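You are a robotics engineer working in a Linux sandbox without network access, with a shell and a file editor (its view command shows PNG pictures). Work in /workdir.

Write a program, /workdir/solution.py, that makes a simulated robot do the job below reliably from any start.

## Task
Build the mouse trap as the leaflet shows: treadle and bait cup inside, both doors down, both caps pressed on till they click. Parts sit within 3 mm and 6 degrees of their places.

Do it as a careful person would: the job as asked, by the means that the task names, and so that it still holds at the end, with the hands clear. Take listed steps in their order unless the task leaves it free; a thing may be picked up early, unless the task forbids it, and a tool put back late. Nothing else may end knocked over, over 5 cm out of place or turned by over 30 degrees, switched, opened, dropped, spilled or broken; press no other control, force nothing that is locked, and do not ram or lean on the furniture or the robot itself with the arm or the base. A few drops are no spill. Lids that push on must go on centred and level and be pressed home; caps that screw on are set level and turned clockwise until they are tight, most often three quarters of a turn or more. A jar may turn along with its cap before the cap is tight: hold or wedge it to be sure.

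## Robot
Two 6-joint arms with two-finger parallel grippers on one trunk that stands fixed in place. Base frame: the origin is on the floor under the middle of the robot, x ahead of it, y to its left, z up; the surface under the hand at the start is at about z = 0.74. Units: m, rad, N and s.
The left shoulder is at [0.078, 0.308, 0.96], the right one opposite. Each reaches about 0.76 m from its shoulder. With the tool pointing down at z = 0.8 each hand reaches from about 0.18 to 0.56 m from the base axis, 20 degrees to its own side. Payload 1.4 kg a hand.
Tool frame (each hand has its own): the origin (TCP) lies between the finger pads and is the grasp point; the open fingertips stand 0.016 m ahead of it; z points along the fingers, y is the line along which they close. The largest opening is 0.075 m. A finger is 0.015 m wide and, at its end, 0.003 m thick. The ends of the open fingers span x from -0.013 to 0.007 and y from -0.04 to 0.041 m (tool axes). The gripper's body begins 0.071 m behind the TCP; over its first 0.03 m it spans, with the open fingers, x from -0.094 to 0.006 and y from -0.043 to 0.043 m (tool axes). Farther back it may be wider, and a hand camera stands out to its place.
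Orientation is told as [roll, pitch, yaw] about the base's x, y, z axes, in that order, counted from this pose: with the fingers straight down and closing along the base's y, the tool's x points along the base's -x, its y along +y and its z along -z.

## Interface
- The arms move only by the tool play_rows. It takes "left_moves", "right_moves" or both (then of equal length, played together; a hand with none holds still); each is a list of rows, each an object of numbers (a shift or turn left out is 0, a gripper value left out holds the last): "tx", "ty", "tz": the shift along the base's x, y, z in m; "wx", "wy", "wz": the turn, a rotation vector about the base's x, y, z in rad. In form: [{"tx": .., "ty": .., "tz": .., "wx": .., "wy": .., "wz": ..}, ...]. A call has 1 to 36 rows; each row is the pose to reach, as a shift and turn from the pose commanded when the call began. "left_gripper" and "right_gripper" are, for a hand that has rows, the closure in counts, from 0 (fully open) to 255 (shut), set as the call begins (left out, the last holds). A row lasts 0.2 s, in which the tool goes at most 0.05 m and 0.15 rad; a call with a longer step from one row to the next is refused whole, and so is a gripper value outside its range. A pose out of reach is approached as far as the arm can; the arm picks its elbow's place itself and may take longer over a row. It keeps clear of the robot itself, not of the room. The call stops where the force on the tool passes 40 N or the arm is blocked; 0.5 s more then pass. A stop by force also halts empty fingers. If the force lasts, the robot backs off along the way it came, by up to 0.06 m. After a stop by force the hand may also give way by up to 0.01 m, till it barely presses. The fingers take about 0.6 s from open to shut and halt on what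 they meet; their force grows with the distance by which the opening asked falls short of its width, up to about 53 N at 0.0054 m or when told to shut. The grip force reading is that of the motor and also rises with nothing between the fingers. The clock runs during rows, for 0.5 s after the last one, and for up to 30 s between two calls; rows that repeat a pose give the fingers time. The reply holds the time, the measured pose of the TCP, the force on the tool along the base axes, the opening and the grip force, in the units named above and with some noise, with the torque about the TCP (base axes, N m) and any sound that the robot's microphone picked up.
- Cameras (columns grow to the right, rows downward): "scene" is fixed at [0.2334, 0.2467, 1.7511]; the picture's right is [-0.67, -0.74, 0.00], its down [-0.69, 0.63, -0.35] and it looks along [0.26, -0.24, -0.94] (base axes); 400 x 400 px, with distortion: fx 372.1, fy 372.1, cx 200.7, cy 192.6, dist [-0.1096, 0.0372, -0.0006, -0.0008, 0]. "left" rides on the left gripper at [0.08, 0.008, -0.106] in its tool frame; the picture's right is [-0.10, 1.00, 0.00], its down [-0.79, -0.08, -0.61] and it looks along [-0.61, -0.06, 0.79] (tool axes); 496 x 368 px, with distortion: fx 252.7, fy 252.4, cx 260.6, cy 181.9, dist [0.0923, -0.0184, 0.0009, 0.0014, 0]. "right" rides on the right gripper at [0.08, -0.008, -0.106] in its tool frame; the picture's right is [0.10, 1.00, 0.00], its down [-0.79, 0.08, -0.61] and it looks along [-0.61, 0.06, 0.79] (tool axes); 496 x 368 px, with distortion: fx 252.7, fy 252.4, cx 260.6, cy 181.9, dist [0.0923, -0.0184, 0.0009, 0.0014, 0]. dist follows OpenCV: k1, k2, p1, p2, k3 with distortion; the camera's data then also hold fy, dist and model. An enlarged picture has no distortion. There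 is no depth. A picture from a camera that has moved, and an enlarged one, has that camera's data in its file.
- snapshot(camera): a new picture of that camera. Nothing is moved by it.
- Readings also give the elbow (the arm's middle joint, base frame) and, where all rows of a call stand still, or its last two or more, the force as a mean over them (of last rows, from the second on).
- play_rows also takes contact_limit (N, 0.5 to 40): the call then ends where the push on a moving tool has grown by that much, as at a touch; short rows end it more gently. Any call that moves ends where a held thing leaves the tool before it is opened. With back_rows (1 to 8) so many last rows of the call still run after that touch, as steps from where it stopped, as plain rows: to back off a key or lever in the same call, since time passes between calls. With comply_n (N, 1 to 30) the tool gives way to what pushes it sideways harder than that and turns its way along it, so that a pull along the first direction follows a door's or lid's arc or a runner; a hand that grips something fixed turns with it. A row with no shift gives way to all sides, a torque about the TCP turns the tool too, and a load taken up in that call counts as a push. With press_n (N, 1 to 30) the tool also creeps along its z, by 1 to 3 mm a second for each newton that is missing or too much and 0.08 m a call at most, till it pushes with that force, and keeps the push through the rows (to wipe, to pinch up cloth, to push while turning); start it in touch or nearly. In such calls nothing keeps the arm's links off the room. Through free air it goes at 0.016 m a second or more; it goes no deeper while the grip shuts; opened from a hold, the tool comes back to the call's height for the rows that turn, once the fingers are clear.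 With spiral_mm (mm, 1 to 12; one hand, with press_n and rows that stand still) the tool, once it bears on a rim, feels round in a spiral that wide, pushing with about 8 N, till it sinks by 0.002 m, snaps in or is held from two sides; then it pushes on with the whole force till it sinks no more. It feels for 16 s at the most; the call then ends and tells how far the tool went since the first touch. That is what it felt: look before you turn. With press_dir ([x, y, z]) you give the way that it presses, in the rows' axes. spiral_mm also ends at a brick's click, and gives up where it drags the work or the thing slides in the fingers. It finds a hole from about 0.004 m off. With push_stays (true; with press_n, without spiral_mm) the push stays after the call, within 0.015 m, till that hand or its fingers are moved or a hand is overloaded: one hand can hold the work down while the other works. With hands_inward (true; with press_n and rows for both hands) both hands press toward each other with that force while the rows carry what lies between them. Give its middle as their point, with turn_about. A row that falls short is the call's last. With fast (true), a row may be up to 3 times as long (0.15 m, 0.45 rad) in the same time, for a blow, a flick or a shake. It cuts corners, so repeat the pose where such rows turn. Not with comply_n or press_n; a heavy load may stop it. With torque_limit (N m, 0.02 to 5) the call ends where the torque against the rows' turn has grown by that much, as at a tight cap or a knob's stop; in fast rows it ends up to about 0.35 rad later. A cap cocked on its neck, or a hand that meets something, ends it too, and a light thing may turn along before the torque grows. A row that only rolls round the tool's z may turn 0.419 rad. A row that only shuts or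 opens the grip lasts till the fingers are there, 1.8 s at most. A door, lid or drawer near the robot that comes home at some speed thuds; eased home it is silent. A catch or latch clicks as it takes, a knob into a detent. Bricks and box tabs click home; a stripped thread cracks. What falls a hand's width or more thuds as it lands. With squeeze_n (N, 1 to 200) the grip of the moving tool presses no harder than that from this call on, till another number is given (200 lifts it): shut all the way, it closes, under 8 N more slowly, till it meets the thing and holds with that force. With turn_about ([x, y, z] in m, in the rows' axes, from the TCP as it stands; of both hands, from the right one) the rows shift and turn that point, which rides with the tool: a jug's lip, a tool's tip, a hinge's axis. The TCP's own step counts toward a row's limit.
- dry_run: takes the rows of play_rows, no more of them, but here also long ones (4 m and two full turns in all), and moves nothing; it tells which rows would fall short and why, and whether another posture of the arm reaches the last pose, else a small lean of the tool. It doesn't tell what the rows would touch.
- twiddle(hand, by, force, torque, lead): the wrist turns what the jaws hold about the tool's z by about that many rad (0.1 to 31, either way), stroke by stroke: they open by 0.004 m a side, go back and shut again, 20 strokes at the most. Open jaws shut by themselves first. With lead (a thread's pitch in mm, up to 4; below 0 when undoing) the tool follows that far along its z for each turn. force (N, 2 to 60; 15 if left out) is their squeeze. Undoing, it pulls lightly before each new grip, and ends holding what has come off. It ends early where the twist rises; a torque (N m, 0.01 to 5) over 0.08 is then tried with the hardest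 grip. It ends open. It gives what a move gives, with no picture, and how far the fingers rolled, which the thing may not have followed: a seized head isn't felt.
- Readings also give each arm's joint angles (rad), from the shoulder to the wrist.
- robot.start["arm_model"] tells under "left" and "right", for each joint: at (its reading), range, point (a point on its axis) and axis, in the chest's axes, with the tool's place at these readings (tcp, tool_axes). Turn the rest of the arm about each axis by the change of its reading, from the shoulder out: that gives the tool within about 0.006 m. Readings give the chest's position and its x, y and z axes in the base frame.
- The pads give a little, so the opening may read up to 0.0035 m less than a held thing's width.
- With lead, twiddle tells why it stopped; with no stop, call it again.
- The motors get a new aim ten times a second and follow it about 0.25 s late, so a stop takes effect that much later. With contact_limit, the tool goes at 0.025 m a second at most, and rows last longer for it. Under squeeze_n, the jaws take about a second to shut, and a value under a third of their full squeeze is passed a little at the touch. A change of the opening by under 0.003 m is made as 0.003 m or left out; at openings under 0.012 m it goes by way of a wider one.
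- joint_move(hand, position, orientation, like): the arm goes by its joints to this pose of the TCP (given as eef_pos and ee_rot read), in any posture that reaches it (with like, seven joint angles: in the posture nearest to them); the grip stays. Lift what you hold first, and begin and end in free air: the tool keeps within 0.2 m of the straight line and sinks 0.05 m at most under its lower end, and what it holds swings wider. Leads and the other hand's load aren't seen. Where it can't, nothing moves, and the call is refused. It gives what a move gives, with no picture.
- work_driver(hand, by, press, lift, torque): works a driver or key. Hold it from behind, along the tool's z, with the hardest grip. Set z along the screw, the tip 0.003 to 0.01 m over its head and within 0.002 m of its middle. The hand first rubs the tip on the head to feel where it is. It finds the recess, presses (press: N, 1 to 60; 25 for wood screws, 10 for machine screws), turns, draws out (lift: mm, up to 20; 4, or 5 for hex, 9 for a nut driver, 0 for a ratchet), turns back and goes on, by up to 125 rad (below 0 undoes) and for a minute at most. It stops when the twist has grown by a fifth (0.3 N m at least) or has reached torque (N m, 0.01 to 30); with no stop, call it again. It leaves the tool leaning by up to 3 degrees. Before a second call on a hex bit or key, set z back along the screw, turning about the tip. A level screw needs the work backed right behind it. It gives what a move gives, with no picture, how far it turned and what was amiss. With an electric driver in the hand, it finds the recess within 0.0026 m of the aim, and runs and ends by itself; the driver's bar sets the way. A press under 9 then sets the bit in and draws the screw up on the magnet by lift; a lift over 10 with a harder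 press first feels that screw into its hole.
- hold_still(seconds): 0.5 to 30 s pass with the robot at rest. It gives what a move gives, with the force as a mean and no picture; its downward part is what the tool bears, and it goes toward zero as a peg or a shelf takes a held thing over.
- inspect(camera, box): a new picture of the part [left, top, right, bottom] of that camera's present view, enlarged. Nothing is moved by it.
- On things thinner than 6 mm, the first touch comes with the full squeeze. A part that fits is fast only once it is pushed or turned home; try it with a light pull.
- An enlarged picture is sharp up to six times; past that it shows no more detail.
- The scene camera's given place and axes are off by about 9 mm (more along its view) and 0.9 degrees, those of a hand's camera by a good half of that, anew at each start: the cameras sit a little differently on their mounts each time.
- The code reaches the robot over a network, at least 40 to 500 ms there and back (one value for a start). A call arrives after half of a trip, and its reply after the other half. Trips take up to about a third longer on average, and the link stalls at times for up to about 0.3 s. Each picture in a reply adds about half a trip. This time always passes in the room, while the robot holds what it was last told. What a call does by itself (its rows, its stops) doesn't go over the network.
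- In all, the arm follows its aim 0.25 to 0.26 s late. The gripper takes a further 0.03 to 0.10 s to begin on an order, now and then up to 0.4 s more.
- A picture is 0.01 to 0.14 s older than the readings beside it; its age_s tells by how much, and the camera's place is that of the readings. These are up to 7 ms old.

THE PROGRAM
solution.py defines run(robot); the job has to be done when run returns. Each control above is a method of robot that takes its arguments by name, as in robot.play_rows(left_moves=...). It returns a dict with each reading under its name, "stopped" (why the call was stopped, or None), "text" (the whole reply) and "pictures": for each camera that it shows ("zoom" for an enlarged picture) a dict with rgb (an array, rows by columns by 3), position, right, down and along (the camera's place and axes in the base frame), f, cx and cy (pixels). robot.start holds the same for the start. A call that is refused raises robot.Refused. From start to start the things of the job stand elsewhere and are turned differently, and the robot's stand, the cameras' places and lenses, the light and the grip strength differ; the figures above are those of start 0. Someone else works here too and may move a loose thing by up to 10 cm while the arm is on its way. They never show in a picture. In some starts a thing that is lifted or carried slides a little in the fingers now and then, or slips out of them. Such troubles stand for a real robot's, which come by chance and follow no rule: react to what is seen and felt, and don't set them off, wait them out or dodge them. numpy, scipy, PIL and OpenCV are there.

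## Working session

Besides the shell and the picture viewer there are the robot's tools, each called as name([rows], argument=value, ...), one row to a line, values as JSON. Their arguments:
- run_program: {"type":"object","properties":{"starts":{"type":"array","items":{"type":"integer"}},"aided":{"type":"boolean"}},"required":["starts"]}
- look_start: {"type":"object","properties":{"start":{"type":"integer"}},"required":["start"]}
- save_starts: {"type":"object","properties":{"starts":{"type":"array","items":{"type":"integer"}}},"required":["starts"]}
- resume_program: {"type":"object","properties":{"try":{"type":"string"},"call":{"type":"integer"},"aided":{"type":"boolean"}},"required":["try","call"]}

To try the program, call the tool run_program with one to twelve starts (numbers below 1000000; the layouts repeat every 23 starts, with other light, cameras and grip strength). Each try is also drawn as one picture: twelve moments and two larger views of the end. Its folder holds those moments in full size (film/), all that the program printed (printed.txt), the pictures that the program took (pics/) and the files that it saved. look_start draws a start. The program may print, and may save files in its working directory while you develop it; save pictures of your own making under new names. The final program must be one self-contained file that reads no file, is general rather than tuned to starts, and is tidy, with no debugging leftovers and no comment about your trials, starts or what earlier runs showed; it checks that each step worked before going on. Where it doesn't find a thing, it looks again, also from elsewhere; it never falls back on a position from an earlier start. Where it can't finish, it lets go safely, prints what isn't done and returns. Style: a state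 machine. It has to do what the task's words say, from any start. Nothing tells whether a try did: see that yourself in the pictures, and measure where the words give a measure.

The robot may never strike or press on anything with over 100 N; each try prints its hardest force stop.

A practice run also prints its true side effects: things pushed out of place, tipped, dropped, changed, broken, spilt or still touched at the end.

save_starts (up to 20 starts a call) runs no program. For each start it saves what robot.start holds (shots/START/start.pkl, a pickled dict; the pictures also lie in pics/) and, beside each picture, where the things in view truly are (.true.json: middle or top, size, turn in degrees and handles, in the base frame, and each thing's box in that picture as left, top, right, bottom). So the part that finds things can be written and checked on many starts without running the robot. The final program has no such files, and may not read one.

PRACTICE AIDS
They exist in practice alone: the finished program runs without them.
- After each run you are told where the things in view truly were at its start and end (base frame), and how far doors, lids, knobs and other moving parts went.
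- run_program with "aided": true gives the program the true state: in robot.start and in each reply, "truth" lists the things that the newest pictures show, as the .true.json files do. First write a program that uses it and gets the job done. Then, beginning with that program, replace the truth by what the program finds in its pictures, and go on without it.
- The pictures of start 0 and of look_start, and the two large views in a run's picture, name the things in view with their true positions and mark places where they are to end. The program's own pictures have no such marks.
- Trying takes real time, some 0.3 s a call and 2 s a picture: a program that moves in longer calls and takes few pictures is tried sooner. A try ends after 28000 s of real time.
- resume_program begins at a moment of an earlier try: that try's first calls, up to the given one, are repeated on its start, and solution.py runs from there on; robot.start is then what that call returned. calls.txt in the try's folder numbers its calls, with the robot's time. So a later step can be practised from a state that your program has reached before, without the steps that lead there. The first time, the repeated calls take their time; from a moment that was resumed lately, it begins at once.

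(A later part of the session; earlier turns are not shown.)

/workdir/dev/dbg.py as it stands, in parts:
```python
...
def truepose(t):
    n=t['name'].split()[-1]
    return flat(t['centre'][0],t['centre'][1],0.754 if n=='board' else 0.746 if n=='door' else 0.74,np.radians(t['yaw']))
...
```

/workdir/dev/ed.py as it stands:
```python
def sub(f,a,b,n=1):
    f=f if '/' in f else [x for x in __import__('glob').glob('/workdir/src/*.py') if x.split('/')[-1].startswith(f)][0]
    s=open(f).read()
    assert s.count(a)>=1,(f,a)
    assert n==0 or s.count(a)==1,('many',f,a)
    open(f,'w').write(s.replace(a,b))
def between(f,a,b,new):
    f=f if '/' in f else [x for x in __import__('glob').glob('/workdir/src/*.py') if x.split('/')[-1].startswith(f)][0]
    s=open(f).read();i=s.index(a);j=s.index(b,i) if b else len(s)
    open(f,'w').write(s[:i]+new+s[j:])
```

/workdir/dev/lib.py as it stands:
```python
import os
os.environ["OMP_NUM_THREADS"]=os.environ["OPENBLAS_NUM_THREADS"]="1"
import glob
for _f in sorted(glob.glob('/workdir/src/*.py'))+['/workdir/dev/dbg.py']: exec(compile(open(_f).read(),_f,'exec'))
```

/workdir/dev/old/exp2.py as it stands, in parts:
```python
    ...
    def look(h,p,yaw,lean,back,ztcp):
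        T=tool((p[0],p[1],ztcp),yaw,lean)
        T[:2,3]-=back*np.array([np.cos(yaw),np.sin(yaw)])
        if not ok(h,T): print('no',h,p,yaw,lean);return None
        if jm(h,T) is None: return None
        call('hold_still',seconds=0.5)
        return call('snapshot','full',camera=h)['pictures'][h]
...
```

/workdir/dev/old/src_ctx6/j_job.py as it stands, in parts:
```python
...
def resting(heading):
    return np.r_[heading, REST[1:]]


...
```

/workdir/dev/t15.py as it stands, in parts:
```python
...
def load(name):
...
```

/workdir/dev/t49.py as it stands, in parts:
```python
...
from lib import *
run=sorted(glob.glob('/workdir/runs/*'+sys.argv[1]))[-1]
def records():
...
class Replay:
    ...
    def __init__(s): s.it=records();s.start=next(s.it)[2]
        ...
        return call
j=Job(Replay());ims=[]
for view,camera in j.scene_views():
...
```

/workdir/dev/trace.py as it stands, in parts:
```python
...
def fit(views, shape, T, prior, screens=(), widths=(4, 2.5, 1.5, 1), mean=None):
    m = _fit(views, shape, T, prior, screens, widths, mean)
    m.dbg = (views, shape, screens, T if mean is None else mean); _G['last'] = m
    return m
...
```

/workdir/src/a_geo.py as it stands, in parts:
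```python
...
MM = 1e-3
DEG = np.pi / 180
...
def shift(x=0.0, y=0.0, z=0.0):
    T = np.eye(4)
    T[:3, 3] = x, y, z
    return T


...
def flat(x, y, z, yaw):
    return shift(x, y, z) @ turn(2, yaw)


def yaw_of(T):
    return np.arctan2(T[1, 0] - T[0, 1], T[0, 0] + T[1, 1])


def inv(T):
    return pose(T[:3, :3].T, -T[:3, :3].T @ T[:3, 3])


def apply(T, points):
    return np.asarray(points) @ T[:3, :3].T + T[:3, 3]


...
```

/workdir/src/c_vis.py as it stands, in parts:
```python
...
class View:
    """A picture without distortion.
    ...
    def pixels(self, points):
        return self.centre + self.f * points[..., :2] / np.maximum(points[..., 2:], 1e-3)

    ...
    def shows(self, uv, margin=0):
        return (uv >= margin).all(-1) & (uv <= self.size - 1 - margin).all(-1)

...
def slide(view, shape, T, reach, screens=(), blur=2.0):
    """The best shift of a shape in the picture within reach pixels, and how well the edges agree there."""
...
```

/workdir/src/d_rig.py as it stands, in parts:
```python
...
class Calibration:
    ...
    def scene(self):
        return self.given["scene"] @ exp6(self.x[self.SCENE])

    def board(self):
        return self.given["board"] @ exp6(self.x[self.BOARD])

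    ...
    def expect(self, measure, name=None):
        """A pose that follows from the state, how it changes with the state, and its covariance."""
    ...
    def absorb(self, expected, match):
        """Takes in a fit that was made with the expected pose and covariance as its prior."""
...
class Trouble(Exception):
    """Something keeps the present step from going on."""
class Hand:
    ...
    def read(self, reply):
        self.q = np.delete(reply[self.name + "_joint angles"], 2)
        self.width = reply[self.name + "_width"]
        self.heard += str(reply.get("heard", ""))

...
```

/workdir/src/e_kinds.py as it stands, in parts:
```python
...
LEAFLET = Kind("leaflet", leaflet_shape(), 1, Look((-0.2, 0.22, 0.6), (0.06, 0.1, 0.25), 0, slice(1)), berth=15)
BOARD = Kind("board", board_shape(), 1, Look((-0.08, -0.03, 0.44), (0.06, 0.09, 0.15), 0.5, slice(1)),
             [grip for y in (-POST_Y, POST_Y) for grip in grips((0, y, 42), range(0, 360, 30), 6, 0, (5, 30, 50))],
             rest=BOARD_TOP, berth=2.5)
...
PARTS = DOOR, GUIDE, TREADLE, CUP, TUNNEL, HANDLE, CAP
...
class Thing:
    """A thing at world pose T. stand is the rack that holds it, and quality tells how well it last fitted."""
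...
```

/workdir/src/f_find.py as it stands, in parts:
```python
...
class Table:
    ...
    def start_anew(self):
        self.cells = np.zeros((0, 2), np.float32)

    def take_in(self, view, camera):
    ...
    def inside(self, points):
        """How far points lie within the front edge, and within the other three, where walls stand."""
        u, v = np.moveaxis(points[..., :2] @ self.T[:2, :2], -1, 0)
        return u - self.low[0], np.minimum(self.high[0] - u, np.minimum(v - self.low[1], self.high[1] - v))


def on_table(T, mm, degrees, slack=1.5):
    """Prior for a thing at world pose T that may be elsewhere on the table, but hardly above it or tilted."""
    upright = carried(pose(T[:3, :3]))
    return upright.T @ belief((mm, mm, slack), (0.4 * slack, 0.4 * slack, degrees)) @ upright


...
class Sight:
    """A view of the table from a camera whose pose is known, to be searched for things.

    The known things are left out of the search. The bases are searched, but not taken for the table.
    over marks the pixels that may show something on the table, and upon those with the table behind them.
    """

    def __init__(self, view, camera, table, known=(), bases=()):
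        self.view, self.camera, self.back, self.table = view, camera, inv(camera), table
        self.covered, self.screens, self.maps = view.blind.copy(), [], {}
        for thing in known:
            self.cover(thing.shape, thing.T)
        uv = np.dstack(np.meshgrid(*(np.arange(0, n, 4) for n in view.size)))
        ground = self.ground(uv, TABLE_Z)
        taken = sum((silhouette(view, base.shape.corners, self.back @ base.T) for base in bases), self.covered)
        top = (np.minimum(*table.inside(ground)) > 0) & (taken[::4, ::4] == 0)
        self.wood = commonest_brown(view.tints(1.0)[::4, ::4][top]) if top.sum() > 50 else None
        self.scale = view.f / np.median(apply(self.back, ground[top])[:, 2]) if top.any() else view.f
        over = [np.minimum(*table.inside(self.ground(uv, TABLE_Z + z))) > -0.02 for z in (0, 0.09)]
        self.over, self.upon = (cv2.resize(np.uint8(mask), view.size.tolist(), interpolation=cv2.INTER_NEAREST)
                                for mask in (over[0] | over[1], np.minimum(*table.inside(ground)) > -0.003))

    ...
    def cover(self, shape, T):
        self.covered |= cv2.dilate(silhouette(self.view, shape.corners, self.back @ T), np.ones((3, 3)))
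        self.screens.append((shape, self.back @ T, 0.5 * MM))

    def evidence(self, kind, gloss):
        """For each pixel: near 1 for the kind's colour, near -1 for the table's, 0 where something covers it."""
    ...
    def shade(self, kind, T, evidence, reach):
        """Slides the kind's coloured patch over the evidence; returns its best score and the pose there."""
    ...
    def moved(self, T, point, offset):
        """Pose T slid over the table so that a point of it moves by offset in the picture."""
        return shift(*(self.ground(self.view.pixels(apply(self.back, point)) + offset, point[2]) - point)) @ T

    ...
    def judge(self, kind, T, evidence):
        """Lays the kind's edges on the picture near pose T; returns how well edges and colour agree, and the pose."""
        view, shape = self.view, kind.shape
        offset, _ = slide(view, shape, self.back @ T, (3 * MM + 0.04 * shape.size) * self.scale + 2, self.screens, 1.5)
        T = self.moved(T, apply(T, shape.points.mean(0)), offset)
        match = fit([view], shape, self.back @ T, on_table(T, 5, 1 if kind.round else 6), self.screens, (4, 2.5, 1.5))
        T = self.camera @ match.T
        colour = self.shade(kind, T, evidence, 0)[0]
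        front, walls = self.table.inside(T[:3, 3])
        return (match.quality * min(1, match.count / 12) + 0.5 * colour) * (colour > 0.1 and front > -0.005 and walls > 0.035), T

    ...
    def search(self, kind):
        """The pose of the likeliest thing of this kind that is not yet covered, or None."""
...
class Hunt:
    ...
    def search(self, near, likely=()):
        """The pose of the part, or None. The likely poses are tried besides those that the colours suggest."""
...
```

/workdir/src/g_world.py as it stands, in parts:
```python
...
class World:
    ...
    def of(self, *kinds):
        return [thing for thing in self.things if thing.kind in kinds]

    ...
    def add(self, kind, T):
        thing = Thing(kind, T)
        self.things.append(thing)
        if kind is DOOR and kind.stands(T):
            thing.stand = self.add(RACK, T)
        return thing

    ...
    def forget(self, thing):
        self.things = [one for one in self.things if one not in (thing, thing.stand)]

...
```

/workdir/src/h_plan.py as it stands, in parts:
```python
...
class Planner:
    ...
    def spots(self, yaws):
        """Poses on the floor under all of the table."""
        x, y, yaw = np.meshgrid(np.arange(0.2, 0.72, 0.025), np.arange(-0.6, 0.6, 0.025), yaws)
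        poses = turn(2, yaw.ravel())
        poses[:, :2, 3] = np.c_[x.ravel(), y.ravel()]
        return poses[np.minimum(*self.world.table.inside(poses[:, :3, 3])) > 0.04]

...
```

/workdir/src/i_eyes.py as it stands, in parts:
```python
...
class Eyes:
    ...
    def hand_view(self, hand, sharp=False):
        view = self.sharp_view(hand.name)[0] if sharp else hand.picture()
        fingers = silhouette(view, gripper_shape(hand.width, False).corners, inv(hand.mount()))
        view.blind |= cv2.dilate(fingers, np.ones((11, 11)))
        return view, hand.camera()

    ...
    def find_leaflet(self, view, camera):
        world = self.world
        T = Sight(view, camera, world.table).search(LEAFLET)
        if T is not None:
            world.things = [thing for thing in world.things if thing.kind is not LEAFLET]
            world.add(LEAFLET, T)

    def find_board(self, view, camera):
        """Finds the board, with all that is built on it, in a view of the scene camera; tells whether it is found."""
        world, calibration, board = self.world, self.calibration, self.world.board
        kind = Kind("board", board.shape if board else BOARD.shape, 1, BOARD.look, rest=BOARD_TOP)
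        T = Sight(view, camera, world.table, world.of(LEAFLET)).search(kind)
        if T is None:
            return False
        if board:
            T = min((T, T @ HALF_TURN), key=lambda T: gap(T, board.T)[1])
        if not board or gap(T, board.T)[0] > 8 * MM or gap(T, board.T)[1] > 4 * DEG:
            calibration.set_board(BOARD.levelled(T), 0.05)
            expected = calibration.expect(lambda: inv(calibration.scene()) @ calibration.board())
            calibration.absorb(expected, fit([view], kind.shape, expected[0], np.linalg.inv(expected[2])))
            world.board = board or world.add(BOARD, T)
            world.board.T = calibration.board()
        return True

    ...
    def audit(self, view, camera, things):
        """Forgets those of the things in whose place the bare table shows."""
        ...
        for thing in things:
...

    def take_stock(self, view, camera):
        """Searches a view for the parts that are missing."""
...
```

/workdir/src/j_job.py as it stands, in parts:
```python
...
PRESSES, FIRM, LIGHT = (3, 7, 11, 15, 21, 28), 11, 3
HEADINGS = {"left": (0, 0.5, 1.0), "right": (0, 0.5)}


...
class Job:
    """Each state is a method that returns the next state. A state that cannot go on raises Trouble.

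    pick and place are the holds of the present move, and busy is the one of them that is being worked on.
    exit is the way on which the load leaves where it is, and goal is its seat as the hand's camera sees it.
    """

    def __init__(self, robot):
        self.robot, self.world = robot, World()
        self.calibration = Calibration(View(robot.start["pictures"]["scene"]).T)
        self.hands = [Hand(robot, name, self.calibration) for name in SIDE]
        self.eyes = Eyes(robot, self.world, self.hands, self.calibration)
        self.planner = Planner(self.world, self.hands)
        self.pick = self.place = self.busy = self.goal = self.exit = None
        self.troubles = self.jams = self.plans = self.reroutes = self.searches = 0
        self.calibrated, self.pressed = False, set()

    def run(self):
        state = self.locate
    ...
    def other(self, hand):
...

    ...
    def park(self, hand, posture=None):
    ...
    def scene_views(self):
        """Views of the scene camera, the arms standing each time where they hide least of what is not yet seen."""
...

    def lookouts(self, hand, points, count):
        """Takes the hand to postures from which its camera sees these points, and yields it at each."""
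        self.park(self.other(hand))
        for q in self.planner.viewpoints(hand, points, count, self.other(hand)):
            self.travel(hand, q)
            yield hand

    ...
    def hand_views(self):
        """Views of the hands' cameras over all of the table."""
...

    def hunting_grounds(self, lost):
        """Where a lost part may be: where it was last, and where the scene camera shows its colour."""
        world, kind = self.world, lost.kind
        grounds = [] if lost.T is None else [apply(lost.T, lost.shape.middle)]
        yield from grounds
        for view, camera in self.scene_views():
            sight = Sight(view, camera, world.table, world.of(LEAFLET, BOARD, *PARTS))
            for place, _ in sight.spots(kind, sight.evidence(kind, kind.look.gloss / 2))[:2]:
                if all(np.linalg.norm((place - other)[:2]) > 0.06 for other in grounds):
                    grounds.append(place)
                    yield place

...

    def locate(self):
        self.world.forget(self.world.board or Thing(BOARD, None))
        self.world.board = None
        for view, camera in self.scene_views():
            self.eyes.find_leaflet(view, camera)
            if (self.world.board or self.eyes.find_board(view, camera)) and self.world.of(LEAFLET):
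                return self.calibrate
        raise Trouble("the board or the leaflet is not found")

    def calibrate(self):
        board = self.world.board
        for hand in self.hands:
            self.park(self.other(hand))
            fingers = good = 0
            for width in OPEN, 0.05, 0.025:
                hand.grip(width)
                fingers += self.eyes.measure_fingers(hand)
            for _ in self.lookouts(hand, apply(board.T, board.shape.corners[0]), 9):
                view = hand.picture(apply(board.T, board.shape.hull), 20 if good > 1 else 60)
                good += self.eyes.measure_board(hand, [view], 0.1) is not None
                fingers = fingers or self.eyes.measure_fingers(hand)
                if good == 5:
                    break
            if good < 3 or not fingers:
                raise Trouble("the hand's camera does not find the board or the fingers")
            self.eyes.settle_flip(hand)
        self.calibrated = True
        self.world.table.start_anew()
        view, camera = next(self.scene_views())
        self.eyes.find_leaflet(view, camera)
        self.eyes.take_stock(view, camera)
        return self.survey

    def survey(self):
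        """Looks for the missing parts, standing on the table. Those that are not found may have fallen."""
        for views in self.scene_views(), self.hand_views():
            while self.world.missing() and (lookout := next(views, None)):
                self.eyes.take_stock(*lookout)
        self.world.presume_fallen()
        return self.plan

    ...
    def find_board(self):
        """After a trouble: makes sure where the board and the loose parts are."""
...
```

View /workdir/dev/o.png

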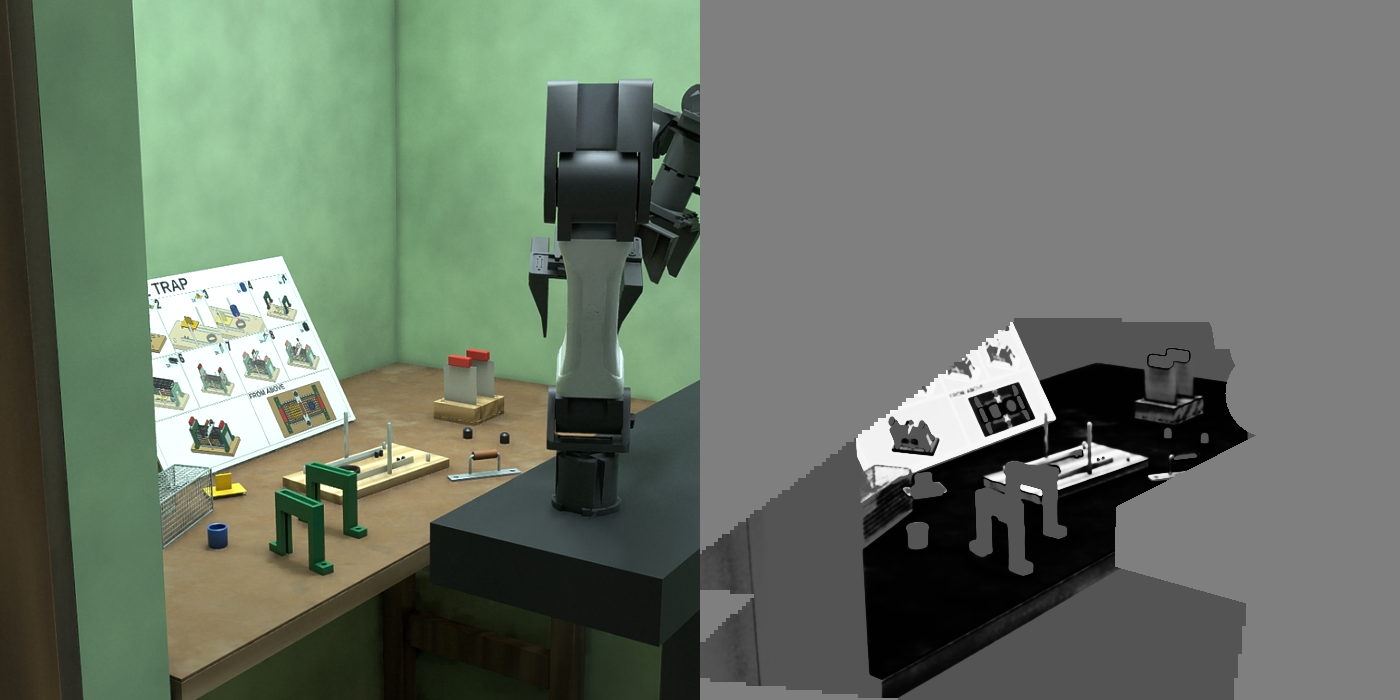

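```bash
cd /workdir; python - <<'EOF'
import glob,json,re,numpy as np
seen={}
for f in glob.glob('runs/*/pics/000_scene.json')+glob.glob('shots/*/pics/000_scene.json'):
    s=int(re.search(r'(?:start|shots/)(\d+)',f)[1]);d=json.load(open(f));seen[s]=d
print(len(seen),list(seen[0].keys()))
rows=sorted((d['along'][2],s,d) for s,d in seen.items())
for a,s,d in rows[::12]+rows[-14:]: print(s,s%23,np.round(d['position'],2),np.round(d['along'],2),round(d.get('f',0)))
EOF
ls shots | wc -l; grep -n "" dev/t1.py | head -5; grep -l "Replay\|shots" dev/t*.py | tr '\n' ' '
```

```text
128 ['position', 'right', 'down', 'along', 'f', 'cx', 'cy', 'fy', 'dist', 'model', 'age_s']
125 10 [0.26 0.03 1.78] [ 0.03 -0.12 -0.99] 293
14 14 [0.29 0.14 1.79] [ 0.22 -0.03 -0.97] 355
44 21 [0.24 0.13 1.82] [ 0.24 -0.11 -0.97] 330
107 15 [ 0.17 -0.11  1.8 ] [ 0.2   0.21 -0.96] 375
19 19 [0.24 0.26 1.81] [ 0.27 -0.15 -0.95] 349
54 8 [0.19 0.15 1.77] [ 0.33 -0.08 -0.94] 343
25 2 [0.05 0.12 1.77] [ 0.36 -0.05 -0.93] 353
100 8 [0.18 0.2  1.77] [ 0.35 -0.13 -0.93] 341
41 18 [0.17 0.3  2.15] [ 0.21 -0.36 -0.91] 488
68 22 [0.27 0.57 1.7 ] [ 0.27 -0.44 -0.86] 359
119 4 [-0.28  0.91  2.06] [ 0.47 -0.57 -0.68] 488
59 13 [0.16 0.6  1.66] [ 0.33 -0.51 -0.79] 389
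15 15 [0.09 0.74 1.61] [ 0.34 -0.56 -0.76] 366
58 12 [-0.07  0.69  1.82] [ 0.44 -0.5  -0.74] 488
31 8 [-0.02  0.83  1.83] [ 0.39 -0.55 -0.74] 458
27 4 [-0.16  0.96  2.09] [ 0.38 -0.6  -0.7 ] 488
38 15 [0.01 0.83 1.47] [ 0.41 -0.61 -0.68] 463
119 4 [-0.28  0.91  2.06] [ 0.47 -0.57 -0.68] 488
2 2 [-0.03  0.64  1.5 ] [ 0.52 -0.56 -0.65] 370
145 7 [0.71 0.54 1.43] [-0.36 -0.7  -0.61] 357
5 5 [-0.02  0.71  1.35] [ 0.55 -0.63 -0.54] 416
28 5 [-0.1   0.72  1.24] [ 0.6  -0.68 -0.42] 373
153 15 [-0.14  0.88  1.26] [ 0.57 -0.7  -0.42] 372
61 15 [-0.03  0.95  1.24] [ 0.42 -0.81 -0.41] 459
139 1 [-0.46  1.36  1.27] [ 0.57 -0.79 -0.23] 488
23
1:exec(open('lib.py').read())
2:from scipy.optimize import least_squares
3:out=pickle.load(open('cal.pkl','rb'))
4:d=pickle.load(open('../shots/0/start.pkl','rb'))
5:q=np.delete(d['left_joint angles'],2);print(forward('left',q)[:3,3],inverse('left',forward('left',q))-q,gravity_load('left',out[0][3]),gravity_load('left',out[2][3]))
dev/t1.py dev/t47.py dev/t49.py dev/trace.py 
```

```bash
cd /workdir/dev; grep -n "def leaflet_shape" -A12 ../src/b_shape.py; grep -n "def board_shape" -A22 ../src/b_shape.py; python - <<'EOF'
src=open('t49.py').read().split("j=Job(Replay())")[0].replace("sys.argv[1]","'039_start139'")
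exec(src)
j=Job(Replay());w=j.world
view,camera=next(j.scene_views());pickle.dump((view.rgb,view.f,view.centre,view.blind,camera),open('sv/v139.pkl','wb'))
print('table yaw',yaw_of(w.table.T)/DEG,w.table.low,w.table.high)
s=Sight(view,camera,w.table)
for kind,glosses in (LEAFLET,[0]),(BOARD,[0,0.5]):
  for g in glosses:
    ev=s.evidence(kind,g)
    for place,extent in s.spots(kind,ev):
        yaws = np.arange(0, 360 / kind.folds, 10) * DEG if kind is BOARD else yaw_of(w.table.T) + np.arange(-130, -40, 10) * DEG
        reach, middle = max(extent / 2, 0.3 * kind.shape.size * s.scale), np.vstack(kind.patch).mean(0)
        tried=[s.shade(kind, flat(*place[:2], kind.rest, yaw) @ shift(*-middle[:2]), ev, reach) for yaw in yaws]
        print(kind.name,g,place.round(2),extent)
        for sc,T in sorted(tried,key=lambda t:-t[0])[:4]:
            offset, _ = slide(view, kind.shape, s.back @ T, (3 * MM + 0.04 * kind.shape.size) * s.scale + 2, s.screens, 1.5)
            T2 = s.moved(T, apply(T, kind.shape.points.mean(0)), offset)
            m = fit([view], kind.shape, s.back @ T2, on_table(T2, 5, 6), s.screens, (4, 2.5, 1.5));T2=camera@m.T
            print('   %.2f'%sc,T[:2,3].round(3),round(yaw_of(T)/DEG),'-> q %.2f n %d col %.2f'%(m.quality,m.count,s.shade(kind,T2,ev,0)[0]),T2[:3,3].round(3),round(yaw_of(T2)/DEG),np.round(w.table.inside(T2[:3,3]),2))
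EOF
python - <<'EOF'
exec(open('/workdir/dev/wl.py').read()) if False else None
EOF
cat wl.py | head -30
```

```text
272:def leaflet_shape():
273-    """The sheet leans back towards +y on a stand; the origin is under the middle of the two."""
274-    s = Shape(12.0)
275-    sheet = [(-210, -96.5, 2), (210, -96.5, 2), (210, 52, 263), (-210, 52, 263)]
276-    face = unit(np.array([0, -261, 148.5]))
277-    s.block([corner - depth * face for corner in sheet for depth in (0, 1)], weight=0)
278-    s.block([(x, y, z) for x in (-205, 205) for y, z in [(-90, 0), (55, 258), (96.5, 0)]], weight=0)
279-    for a, b in zip(sheet, sheet[1:] + sheet[:1]):
280-        s.edge(a, b, face, unit(np.cross(np.subtract(b, a), face)) - 0.9 * face)
281-    return s.done(depth=100)
282-
283-
284-def frame_shape():
168:def board_shape():
169-    """Origin in the middle of the top face, x towards the ring."""
170-    s = Shape(3.0)
171-    s.box((-110.4, 110.4), (-58.3, 58.3), (-BOARD_TOP, 0), 2.2, 0.7)
172-    for b in (-1, 1):
173-        s.cue = GREY
174-        s.lathe((0, b * POST_Y, 0), Z, [(2.95, 0), (2.95, POST_TOP - 0.8), (2, POST_TOP)])
175-        s.block([(x, b * y, z) for x in (-60, 60)
176-                 for y, z in [(28.65, 0), (32.6, 0), (32.6, 9.1), (30.5, 9.1), (28.65, 4.8)]], weight=0.6)
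177-        for a in (-1, 1):
178-            s.cue = GREY
179-            s.lathe((a * GUIDE_X, b * 44, 0), Z, [(2.8, 0), (2.8, 10.4), (1.6, 11.2)])
180-            s.cue = BLACK
181-            s.block([(FORK_X + a * x, b * y, z) for y in (19.85, 24.3)
182-                     for x, z in [(2.55, 0), (6.45, 0), (6.45, 9.1), (4.55, 9.1), (2.55, 4.95)]])
183-    s.lathe((RING_X, 0, 0), Z, [(16.4, 0), (16.4, 7)], solid=False)
184-    s.circle((RING_X, 0, 7), Z, 13.9)
185-    return s.done()
186-
187-
188-def treadle_shape():
189-    s = Shape(2.0, YELLOW)
190-    s.box((-26, 26), (-19, 19), (4, 5.5))
table yaw 24.0 [ 0.2146 -0.772 ] [0.6967 0.5119]
leaflet 0 [0.69 0.13 0.87] 264
   0.54 [0.758 0.08 ] -86 -> q 0.65 n 120 col 0.57 [0.738 0.095 0.739] -88 [ 0.5  -0.02]
   0.52 [0.755 0.041] -76 -> q 0.62 n 120 col 0.61 [0.745 0.044 0.737] -76 [ 0.48 -0.  ]
   0.46 [0.742 0.035] -66 -> q 0.30 n 120 col 0.42 [0.724 0.022 0.74 ] -66 [0.46 0.03]
   0.45 [0.773 0.104] -56 -> q 0.22 n 109 col 0.38 [0.687 0.152 0.74 ] -56 [0.48 0.01]
board 0 [0.44 0.05 0.75] 92
   0.00 [0.233 0.21 ] 130 -> q 0.14 n 140 col -0.03 [0.224 0.234 0.755] 131 [0.09 0.39]
   0.00 [0.233 0.21 ] -50 -> q 0.14 n 138 col -0.03 [0.225 0.234 0.755] -49 [0.09 0.39]
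   0.00 [0.219 0.224] 140 -> q 0.12 n 131 col -0.05 [0.226 0.226 0.756] 140 [0.08 0.4 ]
   0.00 [0.219 0.224] -40 -> q 0.11 n 131 col -0.05 [0.226 0.226 0.756] -41 [0.08 0.4 ]
board 0.5 [ 0.8  -0.04  0.75] 202
   0.51 [ 0.875 -0.101] 120 -> q 0.27 n 482 col 0.31 [ 0.922 -0.196  0.756] 129 [ 0.55 -0.07]
   0.51 [ 0.875 -0.101] -60 -> q 0.17 n 773 col 0.34 [ 0.851 -0.109  0.756] -59 [ 0.52 -0.04]
   0.48 [ 0.878 -0.099] 110 -> q 0.27 n 743 col 0.27 [ 0.847 -0.117  0.757] 114 [ 0.51 -0.03]
   0.48 [ 0.878 -0.099] -70 -> q 0.25 n 767 col 0.29 [ 0.837 -0.097  0.753] -80 [ 0.51 -0.03]
board 0.5 [0.44 0.05 0.75] 92
   0.00 [0.229 0.207] 120 -> q 0.18 n 79 col -0.02 [0.216 0.243 0.754] 122 [0.08 0.38]
   0.00 [0.229 0.207] -60 -> q 0.18 n 76 col -0.02 [0.216 0.243 0.754] -58 [0.08 0.38]
   0.00 [0.219 0.224] 140 -> q 0.11 n 131 col -0.04 [0.226 0.228 0.756] 137 [0.08 0.4 ]
   0.00 [0.219 0.224] -40 -> q 0.12 n 131 col -0.05 [0.226 0.226 0.756] -40 [0.08 0.4 ]
exec(open('/workdir/dev/lib.py').read())
K={k.name:k for k in PARTS+(BOARD,LEAFLET)}
class R: pass
def world(s):
    d=pickle.load(open(f'/workdir/dev/sv/{s}.pkl','rb'));r=R();r.start=d['start'];cal=Calibration(np.eye(4));hands=[Hand(r,n,cal) for n in SIDE]
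    for h in hands: h.q=REST.copy()
    W=World();f=f'/workdir/dev/sv/{s}.room'
    if not os.path.exists(f):
        w=View(d['whole']);tb=Table();tb.take_in(w,w.T);v=stitched(d['whole'],d['tiles']);si=Sight(v,v.T,tb);L=si.search(LEAFLET);si.cover(LEAFLET.shape,L);B=si.search(BOARD)
        tB=truepose([t for t in d['things'] if 'board' in t['name']][0]);T=inv(v.T)@B
        m=fit([v],BOARD.shape,T,belief(15,1),widths=(4,3,2,1.2,1));cam=tB@inv(m.T);tb=Table();tb.take_in(w,cam)
        pickle.dump((tb.cells,Sight(v,cam,tb).search(LEAFLET)),open(f,'wb'))
    cells,L=pickle.load(open(f,'rb'));W.table.include(cells);W.add(LEAFLET,L)
    for t in d['things']:
        k=K.get(t['name'].split()[-1])
        if k and k is not LEAFLET:
            th=W.add(k,truepose(t))
            if k is BOARD: W.board=th
    return W,hands,Planner(W,hands),cal
```

```bash
cd /workdir/dev; cp -r ../src ../src_039; cat > e1.py <<'EOF'
from ed import *
sub('i_','''        """Finds the board, with all that is built on it, in a view of the scene camera; tells whether it is found."""
''','''        """Finds the board, with all that is built on it, in a view from afar; tells whether it is found."""
''')
sub('i_','''            expected = calibration.expect(lambda: inv(calibration.scene()) @ calibration.board())
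            calibration.absorb(expected, fit([view], kind.shape, expected[0], np.linalg.inv(expected[2])))
''','''            if np.allclose(camera, calibration.scene()):
                expected = calibration.expect(lambda: inv(calibration.scene()) @ calibration.board())
                calibration.absorb(expected, fit([view], kind.shape, expected[0], np.linalg.inv(expected[2])))
''')
sub('j_','''    exit is the way on which the load leaves where it is, and goal is its seat as the hand's camera sees it.
''','''    exit is the way on which the load leaves where it is, and goal is its seat as the hand's camera sees it.
    by_hand tells that the hands' cameras stand in for a scene camera that shows too little.
''')
sub('j_','''        self.calibrated, self.pressed = False, set()
''','''        self.calibrated, self.pressed = False, set()
        self.by_hand = self.calibration.scene()[2, 2] > -np.sin(GRAZING)
''')
sub('j_','''HEADINGS = {"left": (0, 0.5, 1.0), "right": (0, 0.5)}
''','''HEADINGS, GRAZING = {"left": (0, 0.5, 1.0), "right": (0, 0.5)}, 20 * DEG
''')
sub('j_','''    def lookouts(self, hand, points, count):
''','''    def high_views(self):
        """Views of the hands' cameras from the waiting postures, which are clear of all that stands on the table."""
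        views = []
        for hand in self.hands:
            for heading in HEADINGS[hand.name]:
                with suppress(NoWay):
                    self.park(self.other(hand), resting(0))
                    self.park(hand, resting(heading))
                    views.append(self.eyes.hand_view(hand))
        for view, camera in views:
            self.world.table.take_in(view, camera)
        yield from views

    def overviews(self):
        return self.high_views() if self.by_hand else self.scene_views()

    def lookouts(self, hand, points, count):
''')
sub('j_','''        """Where a lost part may be: where it was last, and where the scene camera shows its colour."""
''','''        """Where a lost part may be: where it was last, and where an overview shows its colour."""
''')
sub('j_','''        yield from grounds
        for view, camera in self.scene_views():
            sight = Sight(view, camera, world.table, world.of(LEAFLET, BOARD, *PARTS))
            for place, _ in sight.spots(kind, sight.evidence(kind, kind.look.gloss / 2))[:2]:
''','''        yield from grounds
        for view, camera in self.overviews():
            sight = Sight(view, camera, world.table, world.of(LEAFLET, BOARD, *PARTS))
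            for place, _ in [] if sight.wood is None else sight.spots(kind, sight.evidence(kind, kind.look.gloss / 2))[:2]:
''')
between('j_','''    def locate(self):''','''    def calibrate(self):''','''    def locate(self):
        world = self.world
        world.forget(world.board or Thing(BOARD, None))
        world.board = None
        world.table.start_anew()
        for view, camera in self.overviews():
            self.eyes.find_leaflet(view, camera)
            if (world.board or self.eyes.find_board(view, camera)) and (world.of(LEAFLET) or self.by_hand):
                return self.calibrate
        self.by_hand = not self.by_hand
        raise Trouble("the board or the leaflet is not found")

''')
sub('j_','''        view, camera = next(self.scene_views())
        self.eyes.find_leaflet(view, camera)
        self.eyes.take_stock(view, camera)
''','''        for view, camera in islice(self.overviews(), None if self.by_hand else 1):
            self.eyes.find_leaflet(view, camera)
            self.eyes.take_stock(view, camera)
''')
sub('j_','''        for views in self.scene_views(), self.hand_views():
''','''        for views in self.overviews(), self.hand_views():
''')
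sub('j_','''        for view, camera in self.scene_views():
            if self.eyes.find_board(view, camera):
                break
        self.eyes.audit(view, camera, [thing for thing in self.world.of(*PARTS) if thing not in loads])
''','''        for view, camera in self.overviews():
            if self.eyes.find_board(view, camera):
                self.eyes.audit(view, camera, [thing for thing in self.world.of(*PARTS) if thing not in loads])
                break
''')
EOF
PYTHONPATH=. python e1.py; grep -n "def locate" -A16 ../src/j_job.py | head -30
cat > t50.py <<'EOF'
import sys,pickle,glob,re
from lib import *
done=set();n=0
for run in sorted(glob.glob('/workdir/runs/03[5-9]*'))[::-1]:
    if not os.path.exists(run+'/log.pks'): continue
    s=int(run.split('start')[1])
    if s in done: continue
    done.add(s)
    if len(done)>int(sys.argv[1]): break
    st=pickle.load(open(run+'/log.pks','rb'))[2]
    for p in st['pictures'].values(): p['rgb']=cv2.imdecode(np.frombuffer(p['rgb'],np.uint8),1)
    class R: start=st
    j=Job(R());w=j.world;d=pickle.load(open(f'/workdir/dev/sv/{s%23}.pkl','rb'));tB=truepose([t for t in d['things'] if 'board' in t['name']][0])
    vs=[]
    for h in j.hands:
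        h.picture=lambda h=h:View(st['pictures'][h.name]);vs.append(j.eyes.hand_view(h));w.table.take_in(*vs[-1])
    out=[]
    for v,c in vs:
        uv=v.pixels(apply(inv(c)@tB,BOARD.shape.points));ok=v.shows(uv);ok[ok]=v.blind[uv[ok,1].astype(int),uv[ok,0].astype(int)]==0
        si=Sight(v,c,w.table);L=si.search(LEAFLET)
        if L is not None: si.cover(LEAFLET.shape,L)
        B=si.search(BOARD)
        out.append('vis %.2f %s %s'%(ok.mean(),'-' if B is None else '%3.0fmm %4.0f'%(np.linalg.norm((B-tB)[:2,3])/MM,yaw_of(inv(tB)@B)/DEG),'' if L is None else 'L%s'%L[:2,3].round(2)))
    print(s,s%23,'%.0f'%(yaw_of(w.table.T)/DEG),w.table.low.round(2),w.table.high.round(2),' | '.join(out),flush=True)
EOF
timeout 170 python t50.py 36
```

```text
204:    def locate(self):
205-        world = self.world
206-        world.forget(world.board or Thing(BOARD, None))
207-        world.board = None
208-        world.table.start_anew()
209-        for view, camera in self.overviews():
210-            self.eyes.find_leaflet(view, camera)
211-            if (world.board or self.eyes.find_board(view, camera)) and (world.of(LEAFLET) or self.by_hand):
212-                return self.calibrate
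213-        self.by_hand = not self.by_hand
214-        raise Trouble("the board or the leaflet is not found")
215-
216-    def calibrate(self):
217-        board = self.world.board
218-        for hand in self.hands:
219-            self.park(self.other(hand))
220-            fingers = good = 0
194 10 -26 [ 0.2  -0.46] [0.74 0.67] vis 0.07 -  | vis 0.65  10mm    3 
171 10 -35 [ 0.19 -0.44] [0.77 0.75] vis 0.26 -  | vis 0.98  22mm    4 
158 20 0 [ 0.28 -0.47] [0.87 0.74] vis 0.85  29mm   -0  | vis 0.33 - 
156 18 -24 [ 0.24 -0.51] [0.75 0.37] vis 0.54 -  | vis 0.18 - 
155 17 1 [ 0.3  -0.57] [0.93 0.64] vis 0.71  16mm    2  | vis 0.39  29mm  178 
153 15 -1 [ 0.19 -0.45] [0.78 0.65] vis 0.94 -  | vis 0.80 - 
150 12 0 [ 0.28 -0.48] [0.85 0.68] vis 0.81   8mm    2  | vis 0.37 - 
149 11 9 [ 0.24 -0.56] [0.85 0.45] vis 0.82   9mm    3  | vis 0.74  33mm    1 
147 9 2 [ 0.28 -0.48] [0.86 0.7 ] vis 0.14 -  | vis 0.56  33mm    1 
145 7 -37 [ 0.23 -0.32] [0.75 0.77] vis 0.00 -  | vis 0.89 - 
143 5 -2 [ 0.22 -0.49] [0.82 0.71] vis 0.66  24mm   -1  | vis 0.33 - 
139 1 0 [ 0.26 -0.6 ] [0.83 0.63] vis 0.83 -  | vis 0.44 - 
148 10 -38 [ 0.18 -0.34] [0.77 0.74] vis 0.26 -  | vis 0.49  20mm    3 
137 22 0 [ 0.29 -0.47] [0.95 0.74] vis 0.75   3mm    1  | vis 0.54  27mm   -2 
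134 19 -1 [ 0.28 -0.46] [0.88 0.73] vis 0.50  28mm   -2  | vis 0.97 - 
131 16 -2 [ 0.27 -0.39] [0.94 0.76] vis 0.51  12mm   -1  | vis 0.21 - 
129 14 2 [ 0.26 -0.46] [0.85 0.74] vis 0.49 -  | vis 0.42  12mm   -2 
128 13 -6 [ 0.18 -0.43] [0.74 0.72] vis 0.50 -  | vis 0.46 - 
123 8 2 [ 0.28 -0.47] [0.82 0.73] vis 0.51 -  | vis 0.52 - 
121 6 5 [ 0.24 -0.48] [0.89 0.58] vis 0.95  25mm   -3  | vis 0.36 317mm  -90 
119 4 -2 [ 0.28 -0.65] [0.88 0.55] vis 0.37 -  | vis 0.80  16mm   -5 
118 3 0 [ 0.23 -0.52] [0.86 0.7 ] vis 0.15 -  | vis 0.22 - 
117 2 1 [ 0.27 -0.51] [0.78 0.66] vis 0.86 -  | vis 0.74 - 
113 21 0 [ 0.29 -0.57] [0.93 0.63] vis 0.26 -  | vis 0.43  16mm   -1 
64 18 -26 [ 0.23 -0.46] [0.72 0.41] vis 0.55 -  | vis 0.24 - 
33 10 -35 [ 0.18 -0.44] [0.76 0.75] vis 0.42 -  | vis 0.82  29mm    4 
2 2 4 [ 0.25 -0.53] [0.77 0.42] vis 0.86 -  | vis 0.74 - 
125 10 -29 [ 0.22 -0.47] [0.75 0.7 ] vis 0.08 -  | vis 0.74  16mm    3 
105 13 -1 [ 0.19 -0.48] [0.79 0.69] vis 0.52  71mm   -7  | vis 0.75 - 
10 10 -30 [ 0.21 -0.41] [0.76 0.7 ] vis 0.23 -  | vis 0.50  11mm    3 
93 1 0 [ 0.27 -0.6 ] [0.83 0.63] vis 0.82  27mm    6  | vis 0.34 - 
92 0 5 [ 0.25 -0.53] [0.86 0.48] vis 0.90 -  | vis 0.78   8mm   -1 
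89 20 1 [ 0.26 -0.46] [0.85 0.73] vis 0.80  41mm   -1  | vis 0.56 - 
81 12 1 [ 0.28 -0.5 ] [0.9  0.67] vis 0.74   8mm    3  | vis 0.36  13mm   -1 
120 5 6 [ 0.21 -0.63] [0.8  0.47] vis 0.84  10mm   -2  | vis 0.33 - 
114 22 0 [ 0.29 -0.48] [0.94 0.73] vis 0.68  14mm    1  | vis 0.56 - 
```

```bash
cd /workdir/dev; cat > e1.py <<'EOF'
from ed import *
sub('f_','''    over marks the pixels that may show something on the table, and upon those with the table behind them.
    """
''','''    over marks the pixels that may show something on the table, and upon those with the table behind them.
    rough tells that the camera's pose may be off by some degrees.
    """
''')
sub('f_','''    def __init__(self, view, camera, table, known=(), bases=()):
        self.view, self.camera, self.back, self.table = view, camera, inv(camera), table
''','''    def __init__(self, view, camera, table, known=(), bases=(), rough=False):
        self.view, self.camera, self.back, self.table, self.rough = view, camera, inv(camera), table, rough
''')
sub('f_','''        match = fit([view], shape, self.back @ T, on_table(T, 5, 1 if kind.round else 6), self.screens, (4, 2.5, 1.5))
''','''        prior = on_table(T, 15, 8, 12) if self.rough else on_table(T, 5, 1 if kind.round else 6)
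        match = fit([view], shape, self.back @ T, prior, self.screens, (8, 6, 5) * self.rough + (4, 2.5, 1.5))
''')
EOF
PYTHONPATH=. python e1.py
python - <<'EOF'
s=open('t50.py').read()
s=s.replace("si=Sight(v,c,w.table);","si=Sight(v,c,w.table,rough=True);sc=[];j0=si.judge;si.judge=lambda k,*a:(r:=j0(k,*a),k is BOARD and sc.append(r[0]))[0];")
s=s.replace("'vis %.2f %s %s'%(ok.mean(),","'vis %.2f s%.2f %s %s'%(ok.mean(),max(sc+[0]),")
open('t50.py','w').write(s)
EOF
timeout 170 python t50.py 36
```

```text
194 10 -26 [ 0.2  -0.46] [0.74 0.67] vis 0.07 s0.00 -  | vis 0.65 s0.84  11mm    3 
171 10 -35 [ 0.19 -0.44] [0.77 0.75] vis 0.26 s0.00 -  | vis 0.98 s0.79  22mm    4 
158 20 0 [ 0.28 -0.47] [0.87 0.74] vis 0.85 s0.96  25mm   -0  | vis 0.33 s0.81  12mm  178 
156 18 -24 [ 0.24 -0.51] [0.75 0.37] vis 0.54 s0.00 -  | vis 0.18 s0.67 - 
155 17 1 [ 0.3  -0.57] [0.93 0.64] vis 0.71 s0.78  16mm    2  | vis 0.39 s0.82  30mm  179 
153 15 -1 [ 0.19 -0.45] [0.78 0.65] vis 0.94 s0.62 -  | vis 0.80 s0.00 - 
150 12 0 [ 0.28 -0.48] [0.85 0.68] vis 0.81 s0.88   4mm    2  | vis 0.37 s0.88  13mm   -0 
149 11 9 [ 0.24 -0.56] [0.85 0.45] vis 0.82 s0.82   3mm    3  | vis 0.74 s0.94  14mm    1 
147 9 2 [ 0.28 -0.48] [0.86 0.7 ] vis 0.14 s0.79  27mm   -0  | vis 0.56 s0.91  24mm    1 
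145 7 -37 [ 0.23 -0.32] [0.75 0.77] vis 0.00 s0.00 -  | vis 0.89 s0.85  25mm   -1 
143 5 -2 [ 0.22 -0.49] [0.82 0.71] vis 0.66 s0.89  19mm   -1  | vis 0.33 s0.69 - 
139 1 0 [ 0.26 -0.6 ] [0.83 0.63] vis 0.83 s0.75 -  | vis 0.44 s0.86  41mm   -3 
148 10 -38 [ 0.18 -0.34] [0.77 0.74] vis 0.26 s0.00 -  | vis 0.49 s0.91  21mm    3 
137 22 0 [ 0.29 -0.47] [0.95 0.74] vis 0.75 s0.89   3mm    1  | vis 0.54 s0.80  28mm   -2 
134 19 -1 [ 0.28 -0.46] [0.88 0.73] vis 0.50 s0.90  26mm   -2  | vis 0.97 s0.97  31mm   -4 
131 16 -2 [ 0.27 -0.39] [0.94 0.76] vis 0.51 s0.80  11mm   -1  | vis 0.21 s0.77  27mm    2 
129 14 2 [ 0.26 -0.46] [0.85 0.74] vis 0.49 s0.86  34mm   -0  | vis 0.42 s0.91   9mm   -2 
128 13 -6 [ 0.18 -0.43] [0.74 0.72] vis 0.50 s0.85  63mm   -8  | vis 0.46 s0.88  23mm   -0 
123 8 2 [ 0.28 -0.47] [0.82 0.73] vis 0.51 s0.88  18mm    4  | vis 0.52 s0.91  13mm    1 
121 6 5 [ 0.24 -0.48] [0.89 0.58] vis 0.95 s0.93  20mm   -3  | vis 0.36 s0.70 - 
119 4 -2 [ 0.28 -0.65] [0.88 0.55] vis 0.37 s0.00 -  | vis 0.80 s0.96  14mm   -4 
118 3 0 [ 0.23 -0.52] [0.86 0.7 ] vis 0.15 s0.00 -  | vis 0.22 s0.67 - 
117 2 1 [ 0.27 -0.51] [0.78 0.66] vis 0.86 s0.75 -  | vis 0.74 s0.91  28mm    1 
113 21 0 [ 0.29 -0.57] [0.93 0.63] vis 0.26 s0.76  18mm -178  | vis 0.43 s0.80  19mm   -1 
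64 18 -26 [ 0.23 -0.46] [0.72 0.41] vis 0.55 s0.00 -  | vis 0.24 s0.70 - 
33 10 -35 [ 0.18 -0.44] [0.76 0.75] vis 0.42 s0.00 -  | vis 0.82 s1.01  29mm    4 
2 2 4 [ 0.25 -0.53] [0.77 0.42] vis 0.86 s0.95  23mm   -1  | vis 0.74 s0.95  29mm    1 
125 10 -29 [ 0.22 -0.47] [0.75 0.7 ] vis 0.08 s0.00 -  | vis 0.74 s0.97  17mm    3 
105 13 -1 [ 0.19 -0.48] [0.79 0.69] vis 0.52 s0.90  69mm   -7  | vis 0.75 s0.47 - 
10 10 -30 [ 0.21 -0.41] [0.76 0.7 ] vis 0.23 s0.00 -  | vis 0.50 s0.92  11mm    3 
93 1 0 [ 0.27 -0.6 ] [0.83 0.63] vis 0.82 s0.84  28mm    5  | vis 0.34 s0.47 - 
92 0 5 [ 0.25 -0.53] [0.86 0.48] vis 0.90 s0.90  22mm   -1  | vis 0.78 s0.85  10mm   -1 
89 20 1 [ 0.26 -0.46] [0.85 0.73] vis 0.80 s0.95  36mm   -1  | vis 0.56 s0.76 - 
81 12 1 [ 0.28 -0.5 ] [0.9  0.67] vis 0.74 s0.93   9mm    3  | vis 0.36 s0.83   9mm   -1 
120 5 6 [ 0.21 -0.63] [0.8  0.47] vis 0.84 s0.88  11mm   -2  | vis 0.33 s0.83  33mm    1 
114 22 0 [ 0.29 -0.48] [0.94 0.73] vis 0.68 s0.92   6mm    1  | vis 0.56 s0.63 - 
```

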